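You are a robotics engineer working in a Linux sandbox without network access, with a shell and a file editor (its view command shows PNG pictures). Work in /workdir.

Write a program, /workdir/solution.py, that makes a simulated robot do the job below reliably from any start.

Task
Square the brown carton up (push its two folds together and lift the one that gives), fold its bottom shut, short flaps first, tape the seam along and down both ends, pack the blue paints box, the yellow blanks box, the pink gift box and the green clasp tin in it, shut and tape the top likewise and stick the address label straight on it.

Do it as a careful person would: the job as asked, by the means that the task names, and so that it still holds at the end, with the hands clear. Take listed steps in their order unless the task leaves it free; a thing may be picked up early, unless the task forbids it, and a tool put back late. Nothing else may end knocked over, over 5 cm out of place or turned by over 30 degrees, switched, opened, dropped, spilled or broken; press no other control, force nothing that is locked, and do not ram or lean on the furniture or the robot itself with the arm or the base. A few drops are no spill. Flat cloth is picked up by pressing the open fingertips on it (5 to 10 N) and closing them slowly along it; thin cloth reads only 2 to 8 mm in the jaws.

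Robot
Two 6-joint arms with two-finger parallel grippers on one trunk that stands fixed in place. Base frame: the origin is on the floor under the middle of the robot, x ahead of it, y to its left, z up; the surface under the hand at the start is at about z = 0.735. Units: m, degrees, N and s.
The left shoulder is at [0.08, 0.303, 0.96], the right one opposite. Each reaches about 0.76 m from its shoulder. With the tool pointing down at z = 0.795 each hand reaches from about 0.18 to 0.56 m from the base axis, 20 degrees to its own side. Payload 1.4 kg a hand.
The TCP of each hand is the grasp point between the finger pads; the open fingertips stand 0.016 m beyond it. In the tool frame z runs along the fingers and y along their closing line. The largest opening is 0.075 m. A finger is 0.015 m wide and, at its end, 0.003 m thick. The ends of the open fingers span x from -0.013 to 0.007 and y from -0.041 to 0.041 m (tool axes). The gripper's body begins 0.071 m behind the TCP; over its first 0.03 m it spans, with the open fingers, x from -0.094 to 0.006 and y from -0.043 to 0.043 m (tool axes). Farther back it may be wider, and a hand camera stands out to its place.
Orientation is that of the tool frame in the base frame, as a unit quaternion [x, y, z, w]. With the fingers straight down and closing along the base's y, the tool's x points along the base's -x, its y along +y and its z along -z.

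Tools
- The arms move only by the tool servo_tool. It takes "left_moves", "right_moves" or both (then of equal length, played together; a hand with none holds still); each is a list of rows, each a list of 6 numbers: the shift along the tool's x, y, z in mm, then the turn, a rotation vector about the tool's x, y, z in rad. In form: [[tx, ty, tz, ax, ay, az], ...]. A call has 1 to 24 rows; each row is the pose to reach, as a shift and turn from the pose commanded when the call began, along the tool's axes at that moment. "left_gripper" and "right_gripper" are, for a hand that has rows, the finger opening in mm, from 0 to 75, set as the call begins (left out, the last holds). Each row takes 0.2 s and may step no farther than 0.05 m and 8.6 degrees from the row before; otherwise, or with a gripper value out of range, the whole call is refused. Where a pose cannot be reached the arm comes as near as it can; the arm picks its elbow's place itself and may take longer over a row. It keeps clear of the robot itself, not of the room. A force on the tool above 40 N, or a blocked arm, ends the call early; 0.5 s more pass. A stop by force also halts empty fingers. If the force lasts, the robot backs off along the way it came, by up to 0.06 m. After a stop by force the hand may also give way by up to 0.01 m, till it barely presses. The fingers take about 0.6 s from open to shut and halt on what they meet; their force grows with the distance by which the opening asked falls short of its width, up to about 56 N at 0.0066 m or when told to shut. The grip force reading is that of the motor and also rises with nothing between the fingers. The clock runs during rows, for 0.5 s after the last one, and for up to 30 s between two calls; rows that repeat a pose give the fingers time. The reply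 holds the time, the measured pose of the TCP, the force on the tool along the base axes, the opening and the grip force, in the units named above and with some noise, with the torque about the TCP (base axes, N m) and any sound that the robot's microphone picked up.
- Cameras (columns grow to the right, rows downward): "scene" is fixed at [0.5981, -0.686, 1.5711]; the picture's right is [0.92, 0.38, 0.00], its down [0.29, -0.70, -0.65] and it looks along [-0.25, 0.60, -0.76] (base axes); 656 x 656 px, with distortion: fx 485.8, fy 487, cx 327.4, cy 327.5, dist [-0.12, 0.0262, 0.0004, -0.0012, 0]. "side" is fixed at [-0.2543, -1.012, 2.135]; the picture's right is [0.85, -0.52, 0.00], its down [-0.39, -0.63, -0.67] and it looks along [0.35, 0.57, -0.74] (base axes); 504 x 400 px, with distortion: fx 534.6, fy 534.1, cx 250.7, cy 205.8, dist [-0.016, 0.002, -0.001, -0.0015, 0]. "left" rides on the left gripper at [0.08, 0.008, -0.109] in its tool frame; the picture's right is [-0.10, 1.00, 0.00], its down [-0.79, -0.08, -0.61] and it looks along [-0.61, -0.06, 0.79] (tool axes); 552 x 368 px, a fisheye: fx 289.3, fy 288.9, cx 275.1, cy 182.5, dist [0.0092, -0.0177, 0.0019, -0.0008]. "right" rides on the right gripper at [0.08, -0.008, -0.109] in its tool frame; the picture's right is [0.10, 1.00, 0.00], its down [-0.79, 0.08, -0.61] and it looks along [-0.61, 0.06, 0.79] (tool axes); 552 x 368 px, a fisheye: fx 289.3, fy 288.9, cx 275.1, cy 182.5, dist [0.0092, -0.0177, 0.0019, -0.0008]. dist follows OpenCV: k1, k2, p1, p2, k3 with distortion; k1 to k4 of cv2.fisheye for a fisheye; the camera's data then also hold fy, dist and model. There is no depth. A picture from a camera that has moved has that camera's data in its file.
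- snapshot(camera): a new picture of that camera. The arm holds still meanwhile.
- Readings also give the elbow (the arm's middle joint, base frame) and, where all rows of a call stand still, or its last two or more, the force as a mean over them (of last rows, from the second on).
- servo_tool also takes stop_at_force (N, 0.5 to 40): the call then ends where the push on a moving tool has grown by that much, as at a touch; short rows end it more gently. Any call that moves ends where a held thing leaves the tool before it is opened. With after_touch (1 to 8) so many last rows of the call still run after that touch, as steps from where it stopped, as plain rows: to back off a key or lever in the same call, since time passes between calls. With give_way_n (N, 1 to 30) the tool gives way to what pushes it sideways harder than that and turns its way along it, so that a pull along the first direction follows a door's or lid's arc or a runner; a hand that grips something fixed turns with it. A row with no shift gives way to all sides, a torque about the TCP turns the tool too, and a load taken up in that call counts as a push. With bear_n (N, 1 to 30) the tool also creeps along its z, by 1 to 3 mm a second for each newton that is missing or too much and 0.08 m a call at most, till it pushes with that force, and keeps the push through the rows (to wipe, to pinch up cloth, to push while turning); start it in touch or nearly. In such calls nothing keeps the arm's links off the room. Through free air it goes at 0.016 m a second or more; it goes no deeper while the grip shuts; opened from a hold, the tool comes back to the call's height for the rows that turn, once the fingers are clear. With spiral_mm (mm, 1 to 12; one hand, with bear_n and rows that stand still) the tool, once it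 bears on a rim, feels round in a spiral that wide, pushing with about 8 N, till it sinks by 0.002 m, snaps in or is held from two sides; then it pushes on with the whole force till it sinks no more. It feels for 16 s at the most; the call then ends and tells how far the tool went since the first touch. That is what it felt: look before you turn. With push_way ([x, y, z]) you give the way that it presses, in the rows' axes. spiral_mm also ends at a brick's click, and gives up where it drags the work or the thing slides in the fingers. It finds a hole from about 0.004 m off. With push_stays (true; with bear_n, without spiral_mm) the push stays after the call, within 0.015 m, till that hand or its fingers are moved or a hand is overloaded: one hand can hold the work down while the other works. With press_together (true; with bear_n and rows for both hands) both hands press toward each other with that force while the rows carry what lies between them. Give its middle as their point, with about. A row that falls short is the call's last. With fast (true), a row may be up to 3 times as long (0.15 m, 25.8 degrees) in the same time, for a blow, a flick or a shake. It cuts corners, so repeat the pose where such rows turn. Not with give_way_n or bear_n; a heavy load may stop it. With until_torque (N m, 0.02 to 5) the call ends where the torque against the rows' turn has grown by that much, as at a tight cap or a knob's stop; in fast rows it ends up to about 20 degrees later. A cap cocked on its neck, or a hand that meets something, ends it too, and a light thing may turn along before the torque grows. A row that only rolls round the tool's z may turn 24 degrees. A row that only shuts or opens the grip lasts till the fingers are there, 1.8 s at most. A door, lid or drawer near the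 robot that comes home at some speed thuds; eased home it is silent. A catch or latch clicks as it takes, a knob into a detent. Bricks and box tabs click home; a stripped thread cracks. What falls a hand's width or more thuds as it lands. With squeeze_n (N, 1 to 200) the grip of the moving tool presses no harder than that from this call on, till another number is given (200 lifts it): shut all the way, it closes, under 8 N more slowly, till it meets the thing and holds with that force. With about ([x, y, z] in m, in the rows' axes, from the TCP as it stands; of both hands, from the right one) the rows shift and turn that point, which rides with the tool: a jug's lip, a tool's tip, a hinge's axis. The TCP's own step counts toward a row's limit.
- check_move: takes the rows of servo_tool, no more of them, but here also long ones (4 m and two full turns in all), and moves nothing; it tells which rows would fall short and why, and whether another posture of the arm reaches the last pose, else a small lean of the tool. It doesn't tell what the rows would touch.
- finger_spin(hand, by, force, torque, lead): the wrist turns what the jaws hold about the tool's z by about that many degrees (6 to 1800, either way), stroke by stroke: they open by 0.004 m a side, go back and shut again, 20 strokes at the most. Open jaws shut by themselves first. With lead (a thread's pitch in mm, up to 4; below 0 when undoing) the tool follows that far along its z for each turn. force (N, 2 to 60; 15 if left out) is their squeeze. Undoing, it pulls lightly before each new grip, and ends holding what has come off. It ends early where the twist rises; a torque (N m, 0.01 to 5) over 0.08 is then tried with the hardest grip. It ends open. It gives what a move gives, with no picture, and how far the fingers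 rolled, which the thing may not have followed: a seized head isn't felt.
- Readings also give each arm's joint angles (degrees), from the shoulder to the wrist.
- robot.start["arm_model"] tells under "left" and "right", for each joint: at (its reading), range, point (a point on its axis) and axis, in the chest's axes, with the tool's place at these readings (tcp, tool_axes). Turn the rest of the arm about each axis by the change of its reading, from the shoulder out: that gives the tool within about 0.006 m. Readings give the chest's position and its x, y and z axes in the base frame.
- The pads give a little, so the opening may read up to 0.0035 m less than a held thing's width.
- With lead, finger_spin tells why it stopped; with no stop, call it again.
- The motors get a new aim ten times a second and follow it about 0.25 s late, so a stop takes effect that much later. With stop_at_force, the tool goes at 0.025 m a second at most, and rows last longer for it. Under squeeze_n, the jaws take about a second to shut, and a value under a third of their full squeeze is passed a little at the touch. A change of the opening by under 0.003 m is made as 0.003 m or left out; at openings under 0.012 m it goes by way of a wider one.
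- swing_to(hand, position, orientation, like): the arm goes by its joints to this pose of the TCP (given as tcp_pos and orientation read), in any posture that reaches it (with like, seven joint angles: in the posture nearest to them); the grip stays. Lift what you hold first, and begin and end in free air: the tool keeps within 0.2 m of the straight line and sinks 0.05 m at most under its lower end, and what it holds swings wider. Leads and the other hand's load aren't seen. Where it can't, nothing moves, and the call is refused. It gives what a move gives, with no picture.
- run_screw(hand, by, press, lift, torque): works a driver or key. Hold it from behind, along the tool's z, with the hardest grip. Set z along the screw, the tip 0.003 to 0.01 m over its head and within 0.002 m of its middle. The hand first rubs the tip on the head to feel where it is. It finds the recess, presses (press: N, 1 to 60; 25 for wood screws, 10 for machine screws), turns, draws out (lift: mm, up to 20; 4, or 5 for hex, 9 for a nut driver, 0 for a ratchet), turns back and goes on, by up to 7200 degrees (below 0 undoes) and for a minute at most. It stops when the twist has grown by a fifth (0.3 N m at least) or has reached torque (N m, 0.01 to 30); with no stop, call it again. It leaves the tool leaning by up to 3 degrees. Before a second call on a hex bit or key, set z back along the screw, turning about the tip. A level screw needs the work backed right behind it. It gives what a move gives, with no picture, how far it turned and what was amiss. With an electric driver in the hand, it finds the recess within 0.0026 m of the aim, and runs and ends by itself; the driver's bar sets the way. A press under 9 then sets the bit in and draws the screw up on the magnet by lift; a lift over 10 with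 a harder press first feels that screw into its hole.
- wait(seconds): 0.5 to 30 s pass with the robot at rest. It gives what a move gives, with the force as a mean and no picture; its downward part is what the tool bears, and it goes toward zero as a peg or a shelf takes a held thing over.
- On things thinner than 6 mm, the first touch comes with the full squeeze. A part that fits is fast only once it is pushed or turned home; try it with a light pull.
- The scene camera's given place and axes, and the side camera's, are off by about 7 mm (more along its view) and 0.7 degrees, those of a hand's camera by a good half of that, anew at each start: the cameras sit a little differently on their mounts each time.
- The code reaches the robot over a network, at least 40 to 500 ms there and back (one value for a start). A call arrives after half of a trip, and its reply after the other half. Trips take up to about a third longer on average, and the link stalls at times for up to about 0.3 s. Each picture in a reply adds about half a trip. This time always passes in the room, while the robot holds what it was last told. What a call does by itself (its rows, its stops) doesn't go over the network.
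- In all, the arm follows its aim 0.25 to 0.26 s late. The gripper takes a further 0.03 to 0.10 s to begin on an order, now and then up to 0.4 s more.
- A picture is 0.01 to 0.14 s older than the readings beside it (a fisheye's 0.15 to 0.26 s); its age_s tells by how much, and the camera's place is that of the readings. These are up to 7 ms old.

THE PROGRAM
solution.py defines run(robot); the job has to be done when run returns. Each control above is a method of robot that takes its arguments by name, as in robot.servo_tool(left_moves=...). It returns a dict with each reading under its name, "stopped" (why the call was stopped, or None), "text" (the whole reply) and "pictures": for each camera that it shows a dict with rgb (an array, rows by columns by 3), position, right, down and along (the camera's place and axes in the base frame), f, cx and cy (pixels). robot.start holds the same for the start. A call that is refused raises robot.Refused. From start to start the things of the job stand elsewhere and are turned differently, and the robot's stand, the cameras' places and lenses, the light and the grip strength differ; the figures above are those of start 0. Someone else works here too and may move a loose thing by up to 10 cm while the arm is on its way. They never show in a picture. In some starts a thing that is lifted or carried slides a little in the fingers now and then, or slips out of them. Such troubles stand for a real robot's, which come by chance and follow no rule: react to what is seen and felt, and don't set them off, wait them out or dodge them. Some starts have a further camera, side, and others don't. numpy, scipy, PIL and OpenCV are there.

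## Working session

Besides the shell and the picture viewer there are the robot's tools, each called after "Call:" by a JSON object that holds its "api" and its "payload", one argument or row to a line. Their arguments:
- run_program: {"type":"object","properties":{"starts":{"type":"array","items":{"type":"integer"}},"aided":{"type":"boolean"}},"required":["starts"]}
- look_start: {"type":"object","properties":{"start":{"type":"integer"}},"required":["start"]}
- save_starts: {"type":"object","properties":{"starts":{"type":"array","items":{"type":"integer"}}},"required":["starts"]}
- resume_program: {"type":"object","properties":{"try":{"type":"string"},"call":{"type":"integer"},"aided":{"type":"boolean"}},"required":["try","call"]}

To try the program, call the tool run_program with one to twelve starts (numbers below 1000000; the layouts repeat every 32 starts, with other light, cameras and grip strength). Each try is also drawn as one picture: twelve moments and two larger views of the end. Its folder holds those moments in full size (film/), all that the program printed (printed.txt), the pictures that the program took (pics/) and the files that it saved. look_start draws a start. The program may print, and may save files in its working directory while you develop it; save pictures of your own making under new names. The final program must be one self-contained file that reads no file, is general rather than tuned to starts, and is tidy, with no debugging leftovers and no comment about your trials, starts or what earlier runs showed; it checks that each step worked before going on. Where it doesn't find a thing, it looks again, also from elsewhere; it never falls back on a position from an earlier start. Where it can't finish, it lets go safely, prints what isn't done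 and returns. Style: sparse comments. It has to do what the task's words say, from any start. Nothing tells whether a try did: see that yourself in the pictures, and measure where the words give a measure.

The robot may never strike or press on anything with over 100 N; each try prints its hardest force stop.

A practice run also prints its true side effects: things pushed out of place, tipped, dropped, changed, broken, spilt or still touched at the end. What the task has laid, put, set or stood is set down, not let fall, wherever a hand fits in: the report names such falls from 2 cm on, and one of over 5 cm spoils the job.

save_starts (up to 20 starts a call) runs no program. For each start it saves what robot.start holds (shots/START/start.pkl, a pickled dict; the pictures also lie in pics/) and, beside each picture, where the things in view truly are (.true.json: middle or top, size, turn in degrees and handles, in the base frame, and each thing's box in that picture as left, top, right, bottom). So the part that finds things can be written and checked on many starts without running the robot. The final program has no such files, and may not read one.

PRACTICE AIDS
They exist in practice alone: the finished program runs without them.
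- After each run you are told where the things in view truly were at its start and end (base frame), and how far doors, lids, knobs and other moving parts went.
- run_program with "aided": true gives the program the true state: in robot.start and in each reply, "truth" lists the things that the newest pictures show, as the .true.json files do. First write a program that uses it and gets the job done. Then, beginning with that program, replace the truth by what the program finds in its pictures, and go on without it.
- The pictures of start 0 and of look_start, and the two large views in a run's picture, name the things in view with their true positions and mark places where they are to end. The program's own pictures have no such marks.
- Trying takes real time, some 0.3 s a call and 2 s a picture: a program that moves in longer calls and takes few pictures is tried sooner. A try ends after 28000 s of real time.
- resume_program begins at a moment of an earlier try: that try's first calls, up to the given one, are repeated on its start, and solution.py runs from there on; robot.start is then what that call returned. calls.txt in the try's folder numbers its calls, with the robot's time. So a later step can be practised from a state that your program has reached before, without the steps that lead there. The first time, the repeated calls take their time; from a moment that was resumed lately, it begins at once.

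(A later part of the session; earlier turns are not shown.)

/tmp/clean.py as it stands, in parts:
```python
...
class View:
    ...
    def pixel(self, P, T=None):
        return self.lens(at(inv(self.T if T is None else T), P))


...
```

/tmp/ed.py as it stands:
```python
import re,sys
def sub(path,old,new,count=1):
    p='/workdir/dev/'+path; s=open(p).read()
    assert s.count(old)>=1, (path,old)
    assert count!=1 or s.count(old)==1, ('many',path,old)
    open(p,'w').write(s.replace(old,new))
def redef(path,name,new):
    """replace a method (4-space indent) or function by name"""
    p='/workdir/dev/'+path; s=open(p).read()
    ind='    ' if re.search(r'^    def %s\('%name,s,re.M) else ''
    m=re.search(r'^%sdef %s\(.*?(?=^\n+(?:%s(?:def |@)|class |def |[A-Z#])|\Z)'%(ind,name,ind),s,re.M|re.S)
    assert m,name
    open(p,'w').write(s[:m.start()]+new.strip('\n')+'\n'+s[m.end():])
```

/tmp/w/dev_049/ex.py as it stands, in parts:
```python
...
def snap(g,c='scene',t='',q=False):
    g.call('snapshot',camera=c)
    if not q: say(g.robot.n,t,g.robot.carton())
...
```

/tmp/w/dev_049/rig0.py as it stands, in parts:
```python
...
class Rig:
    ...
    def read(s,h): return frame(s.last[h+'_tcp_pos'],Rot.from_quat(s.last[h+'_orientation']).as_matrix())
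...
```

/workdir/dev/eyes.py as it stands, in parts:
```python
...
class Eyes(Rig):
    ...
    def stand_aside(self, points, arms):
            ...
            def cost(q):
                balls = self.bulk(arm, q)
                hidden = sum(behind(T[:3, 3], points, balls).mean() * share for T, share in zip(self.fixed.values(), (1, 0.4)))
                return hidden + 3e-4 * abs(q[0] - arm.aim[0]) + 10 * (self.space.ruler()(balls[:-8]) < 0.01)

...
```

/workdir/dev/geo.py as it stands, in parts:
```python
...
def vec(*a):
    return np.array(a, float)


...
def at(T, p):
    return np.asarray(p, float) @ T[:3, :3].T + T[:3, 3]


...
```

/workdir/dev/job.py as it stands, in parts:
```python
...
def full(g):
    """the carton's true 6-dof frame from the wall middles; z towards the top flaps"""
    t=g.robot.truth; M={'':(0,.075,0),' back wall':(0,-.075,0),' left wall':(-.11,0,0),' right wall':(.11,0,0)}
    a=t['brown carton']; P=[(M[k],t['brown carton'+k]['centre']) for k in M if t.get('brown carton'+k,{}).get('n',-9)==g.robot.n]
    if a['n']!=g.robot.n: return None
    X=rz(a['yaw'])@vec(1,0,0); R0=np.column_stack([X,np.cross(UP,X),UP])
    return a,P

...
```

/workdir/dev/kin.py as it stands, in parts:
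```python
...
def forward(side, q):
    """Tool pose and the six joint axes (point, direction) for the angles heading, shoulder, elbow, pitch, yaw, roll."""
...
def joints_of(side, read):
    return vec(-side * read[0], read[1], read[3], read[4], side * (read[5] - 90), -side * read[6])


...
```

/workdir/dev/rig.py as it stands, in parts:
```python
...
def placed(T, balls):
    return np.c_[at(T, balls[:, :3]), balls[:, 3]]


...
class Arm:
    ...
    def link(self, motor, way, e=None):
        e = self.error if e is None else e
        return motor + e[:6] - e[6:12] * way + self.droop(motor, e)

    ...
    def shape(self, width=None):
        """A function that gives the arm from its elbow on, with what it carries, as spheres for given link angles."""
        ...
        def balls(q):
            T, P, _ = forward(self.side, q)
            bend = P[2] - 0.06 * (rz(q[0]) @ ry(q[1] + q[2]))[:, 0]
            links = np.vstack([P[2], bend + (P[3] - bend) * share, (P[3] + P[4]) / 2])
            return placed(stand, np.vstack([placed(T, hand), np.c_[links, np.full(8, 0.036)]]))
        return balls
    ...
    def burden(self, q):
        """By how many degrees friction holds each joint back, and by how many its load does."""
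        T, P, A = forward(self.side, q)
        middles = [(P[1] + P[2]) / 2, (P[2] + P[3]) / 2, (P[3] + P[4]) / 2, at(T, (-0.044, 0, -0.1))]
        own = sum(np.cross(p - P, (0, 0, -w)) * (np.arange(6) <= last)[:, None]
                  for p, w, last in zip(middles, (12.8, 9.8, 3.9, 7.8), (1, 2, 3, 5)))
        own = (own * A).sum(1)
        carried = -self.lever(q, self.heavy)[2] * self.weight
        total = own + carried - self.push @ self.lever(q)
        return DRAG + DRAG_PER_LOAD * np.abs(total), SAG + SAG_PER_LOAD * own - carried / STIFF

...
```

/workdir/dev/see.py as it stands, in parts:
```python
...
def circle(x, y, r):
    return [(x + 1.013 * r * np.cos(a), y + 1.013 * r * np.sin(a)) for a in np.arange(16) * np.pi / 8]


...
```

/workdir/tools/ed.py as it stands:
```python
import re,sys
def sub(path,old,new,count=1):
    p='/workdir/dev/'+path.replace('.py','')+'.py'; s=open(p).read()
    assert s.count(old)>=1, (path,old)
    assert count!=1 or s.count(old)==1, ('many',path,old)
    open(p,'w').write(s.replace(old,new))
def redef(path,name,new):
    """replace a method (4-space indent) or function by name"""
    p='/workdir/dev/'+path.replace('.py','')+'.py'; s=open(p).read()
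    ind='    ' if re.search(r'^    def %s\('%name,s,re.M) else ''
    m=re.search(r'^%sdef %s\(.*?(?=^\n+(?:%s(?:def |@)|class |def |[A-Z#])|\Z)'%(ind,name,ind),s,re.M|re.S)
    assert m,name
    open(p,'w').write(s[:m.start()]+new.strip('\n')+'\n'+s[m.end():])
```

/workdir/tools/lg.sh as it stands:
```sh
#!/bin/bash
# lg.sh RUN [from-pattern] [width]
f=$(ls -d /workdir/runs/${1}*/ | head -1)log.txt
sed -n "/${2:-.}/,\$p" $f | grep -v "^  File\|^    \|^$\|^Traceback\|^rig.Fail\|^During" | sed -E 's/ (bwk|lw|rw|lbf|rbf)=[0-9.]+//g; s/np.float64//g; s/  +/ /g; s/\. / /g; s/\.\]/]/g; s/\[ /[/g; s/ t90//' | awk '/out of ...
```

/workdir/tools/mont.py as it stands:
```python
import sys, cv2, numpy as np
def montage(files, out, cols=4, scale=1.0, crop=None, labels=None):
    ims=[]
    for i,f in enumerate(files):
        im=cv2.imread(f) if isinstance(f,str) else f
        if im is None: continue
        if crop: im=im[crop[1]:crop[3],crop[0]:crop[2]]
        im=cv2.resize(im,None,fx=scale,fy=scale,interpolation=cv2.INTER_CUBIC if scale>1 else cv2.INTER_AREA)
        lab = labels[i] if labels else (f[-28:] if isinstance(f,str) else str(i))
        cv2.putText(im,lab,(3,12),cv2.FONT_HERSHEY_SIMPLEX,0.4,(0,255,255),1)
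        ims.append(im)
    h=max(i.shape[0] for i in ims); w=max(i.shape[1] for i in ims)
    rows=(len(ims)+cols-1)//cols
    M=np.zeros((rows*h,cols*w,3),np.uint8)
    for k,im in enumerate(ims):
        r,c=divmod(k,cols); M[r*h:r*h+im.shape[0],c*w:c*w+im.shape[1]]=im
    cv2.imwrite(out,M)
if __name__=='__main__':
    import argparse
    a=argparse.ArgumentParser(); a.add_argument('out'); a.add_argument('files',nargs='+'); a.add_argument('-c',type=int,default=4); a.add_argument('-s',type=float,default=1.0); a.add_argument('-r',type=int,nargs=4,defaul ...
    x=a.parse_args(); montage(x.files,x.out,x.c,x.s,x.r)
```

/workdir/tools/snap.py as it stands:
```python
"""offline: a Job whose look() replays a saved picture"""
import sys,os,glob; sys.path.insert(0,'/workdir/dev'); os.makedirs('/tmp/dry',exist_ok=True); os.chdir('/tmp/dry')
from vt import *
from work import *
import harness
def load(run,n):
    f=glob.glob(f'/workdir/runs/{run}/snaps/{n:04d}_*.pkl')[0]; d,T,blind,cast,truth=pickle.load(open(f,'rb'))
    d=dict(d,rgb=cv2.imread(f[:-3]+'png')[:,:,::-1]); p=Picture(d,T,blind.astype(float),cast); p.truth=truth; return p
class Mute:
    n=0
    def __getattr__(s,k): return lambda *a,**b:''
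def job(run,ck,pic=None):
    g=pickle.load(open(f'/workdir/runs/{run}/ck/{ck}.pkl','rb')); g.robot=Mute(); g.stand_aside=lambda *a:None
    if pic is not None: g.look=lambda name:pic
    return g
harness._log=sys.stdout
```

```bash
cd /workdir && cut -c1-250 runs/083_start139/log.txt | grep -v "^chest\|^left joints\|^right joints" | head -34; python3 tools/mont.py /tmp/m.png runs/083_start139/snaps/*.png -c 2 -s 1.1
```

```text
clock: 299.4
left_tcp_pos: [0.3787, 0.1739, 0.7514]
left_orientation: [-0.139, 0.93, -0.332, 0.077]
left_ft_force: [0.8, 1.4, 0.1]
left_moment: [-0.05, -0.05, -0.03]
left_grip_width: 0.0
left_grasp_force: 0.1
left_joint angles: [2.3, 36.4, 0.0, 128.6, -3.7, 54.1, 25.5]
left_elbow: [0.2361, 0.293, 1.1731]
right_tcp_pos: [0.5037, -0.2023, 0.7486]
right_orientation: [-0.186, 0.927, 0.325, -0.004]
right_ft_force: [-4.5, 0.4, 0.2]
right_moment: [-0.05, -0.05, -0.02]
right_grip_width: 0.008
right_grasp_force: 0.0
right_joint angles: [1.5, 74.7, 0.0, 45.6, 67.9, 52.9, -24.0]
right_elbow: [0.3352, -0.293, 1.03]
stops so far: 1, the hardest at 40 N
stopped in row 8 (left hand): the force on the tool passed its limit at 40 N (the readings are from after the stop); the commanded pose is now the measured one
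[(array([[ 0.965, -0.035,  0.259,  0.77 ],
       [ 0.034,  0.999,  0.009, -0.142],
       [-0.259,  0.   ,  0.966,  0.854],
       [ 0.   ,  0.   ,  0.   ,  1.   ]]), (0.1, 0.23, 0.17))] [('left', np.float64(0.24270161401303172), np.float64(0.0820643758750565), array([0.374, 0.168, 0.74 ])), ('right', np.float64(0.039850120587923435), np.float64(0.20102990096866266), arra
real time 8
```

View /tmp/m.png

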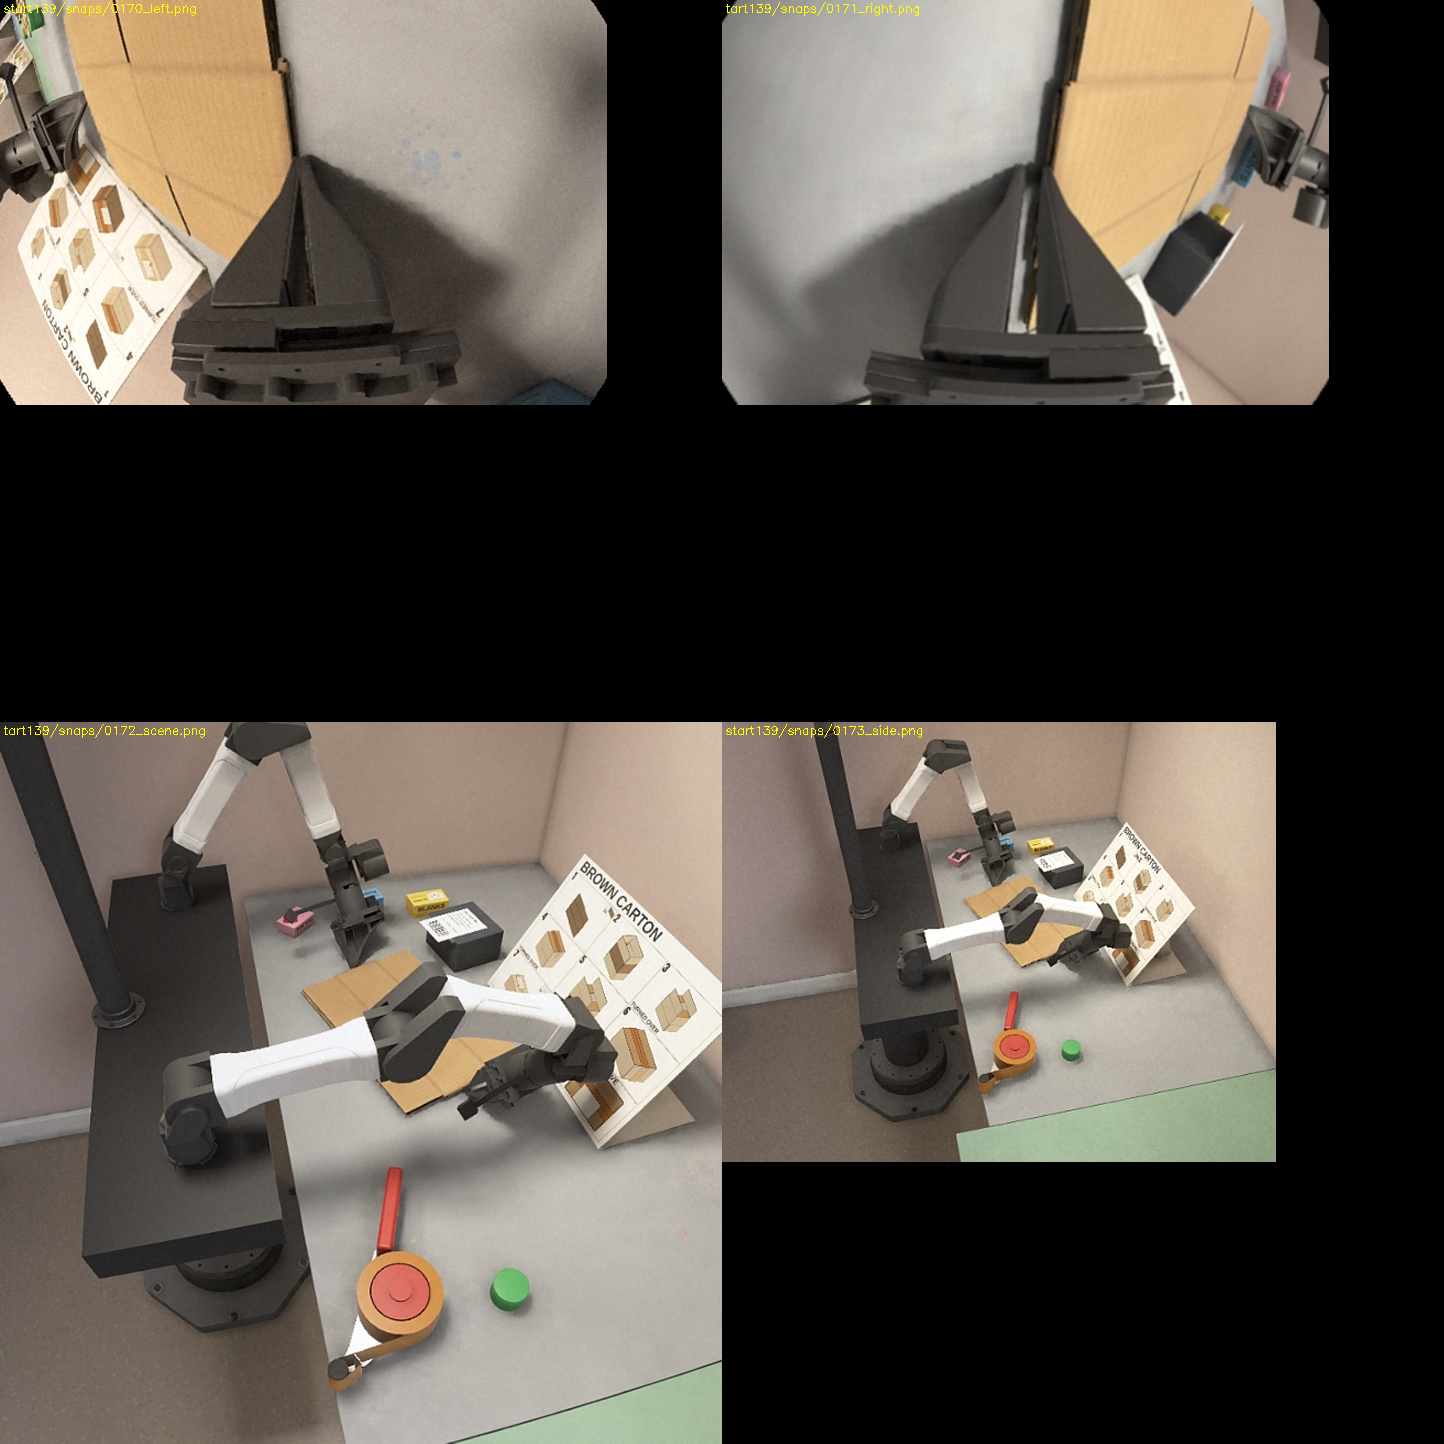

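```bash
cd /workdir && cat > /tmp/t.py <<'EOF'
exec(open('/workdir/tools/snap.py').read())
g=job('082_start139',137); out=[]
for n in (172,173):
    pic=load('083_start139',n); S=2.2 if n==172 else 3.6
    im=cv2.resize(pic.rgb[:,:,::-1].copy(),None,fx=S,fy=S,interpolation=cv2.INTER_CUBIC)
    T,h=g.space['board'][0]
    P=at(T,np.array([(-h[0],a*h[1],b*h[2]) for a,b in ((-1,-0.72),(1,-0.72),(1,1),(-1,1))])); print(P)
    cv2.polylines(im,[((pic.pixel(P)+.5)*S).astype(np.int32)],True,(255,0,0),2)
    for b in g.R.shape(0.008)(g.R.link(joints_of(-1,[1.5,74.7,0,45.6,67.9,52.9,-24]),np.zeros(6))):
        uv=(pic.pixel(b[None,:3])[0]+.5)*S; cv2.circle(im,tuple(uv.astype(int)),int(S*b[3]*pic.f[0]/np.linalg.norm(b[:3]-pic.T[:3,3])),(0,255,0),1)
    c=((pic.pixel(vec(.58,-.25,.85)[None])[0])*S).astype(int); x0=min(max(c[0]-400,0),im.shape[1]-800); y0=max(c[1]-400,0); out.append(im[y0:y0+750,x0:x0+800])
cv2.imwrite('/tmp/m.png',np.hstack(out))
EOF
python3 /tmp/t.py; cat dev/kin.py | head -32
```

```text
[[ 0.65  -0.376  0.762]
 [ 0.634  0.083  0.762]
 [ 0.71   0.086  1.044]
 [ 0.726 -0.374  1.044]]
[[ 0.65  -0.376  0.762]
 [ 0.634  0.083  0.762]
 [ 0.71   0.086  1.044]
 [ 0.726 -0.374  1.044]]
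from geo import *

UPPER, FORE, CRANK, NECK = 0.264, 0.2522, 13.76, 0.074
WRIST = vec(-0.044, 0, -0.1664)
LOW, HIGH = vec(-140, -86, 4, -86, -86, -116), vec(140, 116, 173, 86, 86, 116)


def forward(side, q):
    """Tool pose and the six joint axes (point, direction) for the angles heading, shoulder, elbow, pitch, yaw, roll."""
    base = vec(0.06, 0.3 * side, 0.96)
    H = rz(q[0])
    n = H[:, 1]
    shoulder = base + 0.02 * H[:, 0]
    elbow = shoulder + UPPER * (H @ ry(q[1]))[:, 2]
    knuckle = elbow + FORE * (H @ ry(q[1] + q[2] - CRANK))[:, 2]
    N = H @ ry(q[1] + q[2] + q[3])
    wrist = knuckle + NECK * N[:, 2]
    R = N @ rx(-q[4]) @ rz(q[5])
    points = np.array([base, shoulder, elbow, knuckle, wrist, wrist])
    axes = np.array([(0, 0, 1), n, n, n, -N[:, 0], R[:, 2]])
    return frame(wrist - R @ WRIST, R), points, axes


def inverse(side, T):
    """Joint angles for a tool pose and how many degrees they stay off their ends (negative: out of reach)."""
    w = at(T, WRIST) - vec(0.06, 0.3 * side, 0.96)
    h = heading(w)
    H = rz(h)
    R, w = H.T @ T[:3, :3], H.T @ w
    pitch = np.degrees(np.arctan2(R[0, 2], R[2, 2])) % 360
    pitch -= 360 * (pitch > 300)
    yaw = np.degrees(np.arcsin(np.clip(R[1, 2], -1, 1)))
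```

View /tmp/m.png

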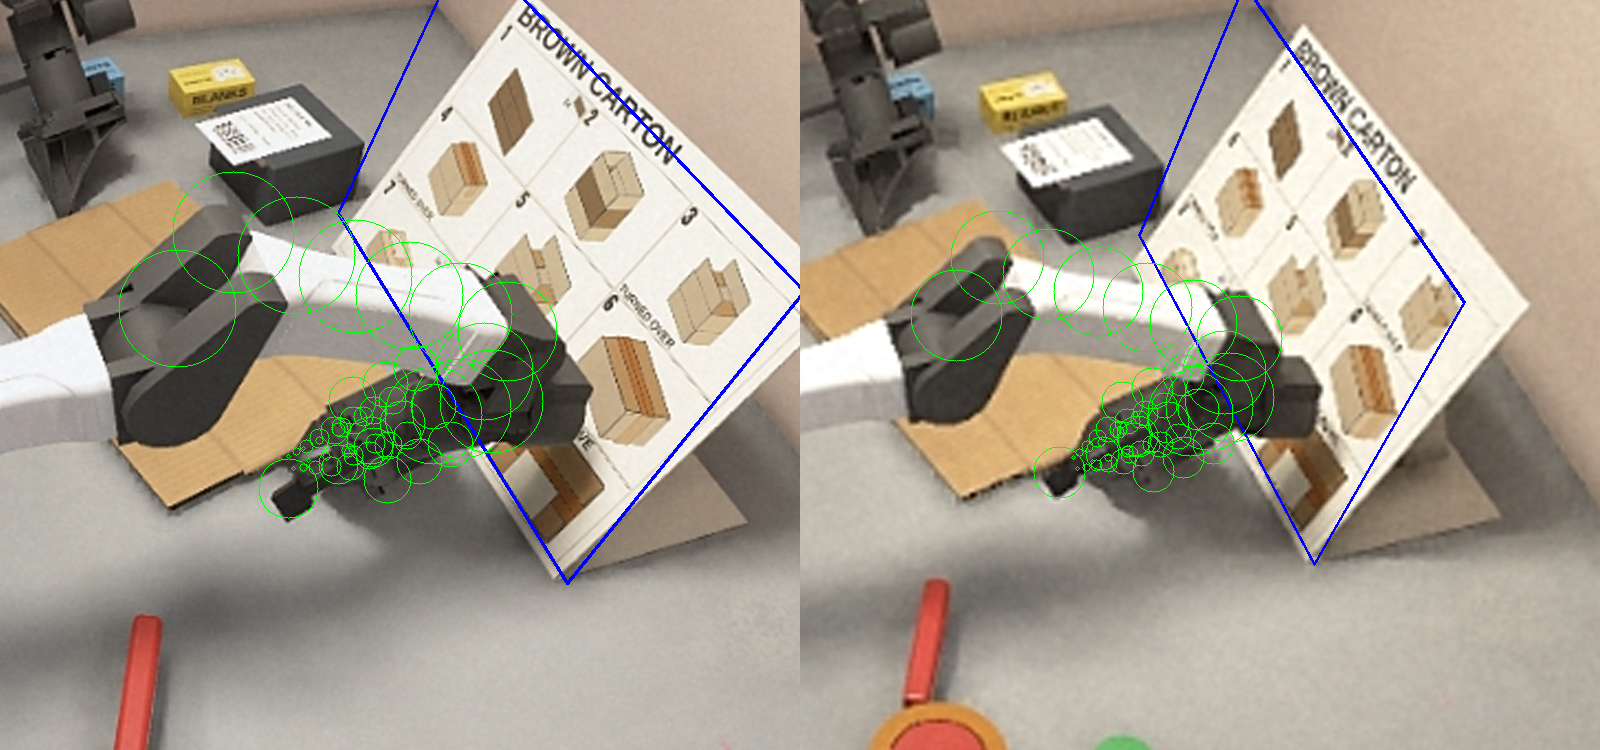

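```bash
cd /workdir && cat > /tmp/e.py <<'EOF'
exec(open('/workdir/tools/ed.py').read())
sub('rig',"            T, P, _ = forward(self.side, q)\n            bend","            T, P, A = forward(self.side, q)\n            bend")
sub('rig',"(P[3] + P[4]) / 2])\n            return placed(stand, np.vstack([placed(T, hand), np.c_[links, np.full(8, 0.036)]]))","(P[3] + P[4]) / 2, P[4] + 0.045 * A[4]])\n            return placed(stand, np.vstack([placed(T, hand), np.c_[links, np.full(9, 0.036)]]))")
sub('eyes',"balls[:-8]","balls[:-9]")
EOF
python3 /tmp/e.py; cat > /tmp/t.py <<'EOF'
exec(open('/workdir/tools/snap.py').read())
g=job('082_start139',137); out=[]
for n in (172,173):
  for arm,j in ((g.R,[1.5,74.7,0,45.6,67.9,52.9,-24]),(g.L,[2.3,36.4,0,128.6,-3.7,54.1,25.5])):
    pic=load('083_start139',n); S=2.0 if n==172 else 3.3
    im=cv2.resize(pic.rgb[:,:,::-1].copy(),None,fx=S,fy=S,interpolation=cv2.INTER_CUBIC)
    B=arm.shape(0.008)(arm.link(joints_of(arm.side,j),np.zeros(6)))
    for b in B[-18:]:
        uv=(pic.pixel(b[None,:3])[0]+.5)*S; cv2.circle(im,tuple(uv.astype(int)),int(S*b[3]*pic.f[0]/np.linalg.norm(b[:3]-pic.T[:3,3])),(0,255,0),1)
    c=((pic.pixel(B[-2:-1,:3])[0])*S).astype(int); x0=max(c[0]-220,0); y0=max(c[1]-180,0); out.append(im[y0:y0+380,x0:x0+380])
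cv2.imwrite('/tmp/m.png',np.hstack(out))
EOF
python3 /tmp/t.py; grep -n "slide" runs/082_start132/trace.txt | sed -E 's/  +/ /g; s/\. / /g; s/\.\]/]/g; s/\[ /[/g' | grep -v "stand_aside" | cut -c1-190 | head -14; tools/lg.sh 082_start132 '##### packing' 150 60 | grep -v "carton\| in \| set \| out " | head -22
```

```text
524:487 487 fetch/slide/travel l 21 ok q [4 52 67 42 2 85] dq [-0.1 -0.1 0.3 0.1 0.1 -1.7] push [0 0 0] P [0.3 0.1 0 ] F [8.4 0.2 -1.1] w 0.0
525:488 488 fetch/slide/move l 6 ok q [5 65 54 41 2 86] dq [-0.1 0.4 -1 0.8 -0.2 0 ] push [0 0 0] P [1.1 0.6 -1.5] F [-0.5 -0.4 0.7] w 0.0
526:489 489 slide/bear/move l 2 ok q [5 65 54 41 2 86] dq [-0.1 0.7 -1 0.2 -0.4 0 ] push [-0 -0 -3.5] P [0.9 0.6 -4.7] F [3.8 -2.1 7.5] w 0.0
527:490 490 fetch/slide/move l 8 ok q [4 44 94 22 2 85] dq [0.1 -0.1 0.1 0 -0.5 0.1] push [-1 -0.2 -3.5] P [-0.9 -0.3 -2.8] F [6 -0.3 2 ] w 0.0
528:491 491 slide/bear/move l 2 ok q [4 44 94 22 2 85] dq [0.1 -0.3 0.2 -0.1 -0.3 0.1] push [0 0 0] P [-0.3 -0.2 0.7] F [3.6 0.4 -0.7] w 0.0
529:492 492 fetch/slide/move l 2 ok q [4 39 91 31 2 85] dq [0.1 -0.4 -0.8 -0.8 -0.3 0 ] push [0 0 0] P [-0.1 -0 -1.3] F [0.2 0.3 0 ] w 0.0
548:521 521 fetch/slide/travel l 18 ok q [-9 63 58 9 0 -0] dq [0.2 0.5 -0.1 1.7 0.1 0.6] push [0 0 0] P [1.4 -0.6 0 ] F [0.5 1.8 1 ] w 0.0
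549:522 522 fetch/slide/move l 6 ok q [-9 79 37 14 0 -0] dq [0.4 -1.7 -0 -4.4 0.4 -0.3] push [0 0 0] P [-3.8 -0.1 -0.8] F [-9.5 1.8 5.5] w 0.0
550:523 523 slide/bear/move l 2 ok q [-9 79 37 14 0 -0] dq [0.4 0.1 0.4 -2.9 0.4 -0.3] push [-0 -0 -3.5] P [-5.7 0.1 -0.5] F [-2.7 0.3 4.2] w 0.0
551:524 524 fetch/slide/move l 8 ok q [-4 57 83 -9 -3 2] dq [0.2 1.8 1 4.8 0.4 0 ] push [-0.8 0.5 -3.5] P [0.2 0 0 ] F [6.1 -1.8 -3.3] w 0.0
552:525 525 slide/bear/move l 2 ok q [-4 57 83 -9 -3 2] dq [0.2 0.1 0.8 0.4 -0.4 0.1] push [0 0 0] P [0.1 -0.2 0.7] F [3.3 -0.2 -3 ] w 0.0
553:526 526 fetch/slide/move l 2 ok q [-4 51 82 -2 -3 2] dq [0.2 -0.3 -0.2 -1.3 -0.4 0.2] push [0 0 0] P [-0.5 -0.2 -0.7] F [-0.6 -0.3 -1 ] w 0.0
555:532 532 fetch/slide/travel l 16 ok q [-9 63 58 9 0 -0] dq [-0.2 0.4 0.4 1 0.5 -0.2] push [0 0 0] P [0.4 0 0.6] F [-7.5 1.1 0.3] w 0.0
556:533 533 fetch/slide/move l 6 ok q [-9 79 37 14 0 -0] dq [-0.2 -1.4 -0.1 -4.2 0.5 -0.2] push [0 0 0] P [-3.2 0.6 -0.9] F [-8.6 2 5 ] w 0.0
##### packing 447
455 saw blue [0.539 0.535 -43.517] 1.00/106 err [-7.2 1.1 0.5]
461 took blue 0.0447 [0 -0.001 -0.001]
 inside blue 95.6686
== checkpoint 475 blue
482 saw yellow [0.654 0.395 78.182] 0.88/92 err [13.1 10.7 1.2]
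!! stow ('yellow',) the yellow blanks box is not where it was
ent call last):
slide yellow [-0.089 -0.014 0 ] [4.536 64.553 54.457 41.403 1.583 85.76 ]
495 saw yellow [0.544 0.375 78.073] 0.81/54 err [-11.3 1.4 0.1]
501 saw yellow [0.551 0.381 78.358] 0.95/104 err [-3.6 7.5 0.4]
506 took yellow 0.0489 [-0.001 0.001 0 ]
 inside yellow 53.234238
== checkpoint 518 yellow
slide pink [-0.075 0.049 0 ] [-8.591 78.918 37.33 14.109 0.333 -0.335]
529 saw pink [0.762 0.2 32.968] 0.92/55 err [-8.3 4.9 1 ]
slide pink [-0.075 0.049 0 ] [-8.589 78.947 37.271 14.139 0.333 -0.335]
540 saw pink [0.762 0.2 32.701] 0.88/53 err [-9.1 4.9 0.7]
slide pink [-0.075 0.049 0 ] [-8.589 79.033 37.096 14.229 0.333 -0.335]
551 saw pink [0.762 0.2 32.861] 0.88/53 err [-8.9 4.9 0.9]
slide pink [-0.075 0.049 0 ] [-8.588 79.124 36.909 14.325 0.333 -0.335]
562 saw pink [0.762 0.2 32.977] 0.87/52 err [-8.9 4.9 1 ]
```

View /tmp/m.png

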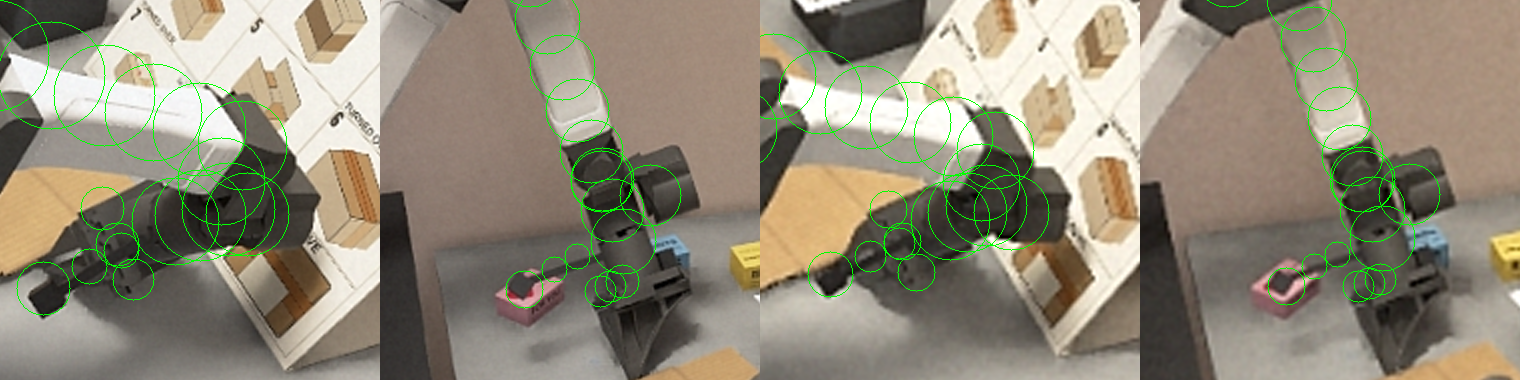

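```bash
cd /workdir; wc -l dev/*.py; grep -n "def shape" -A32 dev/rig.py | head -60
```

```text
    28 dev/dbg.py
    85 dev/ex.py
   286 dev/eyes.py
   136 dev/geo.py
   250 dev/hands.py
    91 dev/harness.py
   188 dev/job.py
    50 dev/kin.py
    65 dev/plan.py
   393 dev/rig.py
    36 dev/rig0.py
   367 dev/seal.py
   230 dev/see.py
    70 dev/see0.py
   280 dev/setup.py
    90 dev/things.py
    46 dev/vt.py
   259 dev/work.py
  2950 total
172:    def shape(self, width=None):
173-        """A function that gives the arm from its elbow on, with what it carries, as spheres for given link angles."""
174-        hand, stand = np.vstack([hand_balls(self.width if width is None else width), self.cargo]), self.stand(self.error)
175-        share = np.linspace(0, 1, 6)[:, None]
176-
177-        def balls(q):
178-            T, P, A = forward(self.side, q)
179-            bend = P[2] - 0.06 * (rz(q[0]) @ ry(q[1] + q[2]))[:, 0]
180-            links = np.vstack([P[2], bend + (P[3] - bend) * share, (P[3] + P[4]) / 2, P[4] + 0.045 * A[4]])
181-            return placed(stand, np.vstack([placed(T, hand), np.c_[links, np.full(9, 0.036)]]))
182-        return balls
183-
184-    def balls(self, T=None, width=None):
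185-        return self.shape(width)(self.aim if T is None else self.angles(T))
186-
187-    def lever(self, q, point=None):
188-        return jacobian(self.side, q, at(forward(self.side, q)[0], self.contact if point is None else point))[:3]
189-
190-    def burden(self, q):
191-        """By how many degrees friction holds each joint back, and by how many its load does."""
192-        T, P, A = forward(self.side, q)
193-        middles = [(P[1] + P[2]) / 2, (P[2] + P[3]) / 2, (P[3] + P[4]) / 2, at(T, (-0.044, 0, -0.1))]
194-        own = sum(np.cross(p - P, (0, 0, -w)) * (np.arange(6) <= last)[:, None]
195-                  for p, w, last in zip(middles, (12.8, 9.8, 3.9, 7.8), (1, 2, 3, 5)))
196-        own = (own * A).sum(1)
197-        carried = -self.lever(q, self.heavy)[2] * self.weight
198-        total = own + carried - self.push @ self.lever(q)
199-        return DRAG + DRAG_PER_LOAD * np.abs(total), SAG + SAG_PER_LOAD * own - carried / STIFF
200-
201-    @property
202-    def pressing(self):
203-        """The force that the hand puts on what it touches, reckoned from how far the joints are held back."""
204-        drag, sag = self.burden(self.motor)
```

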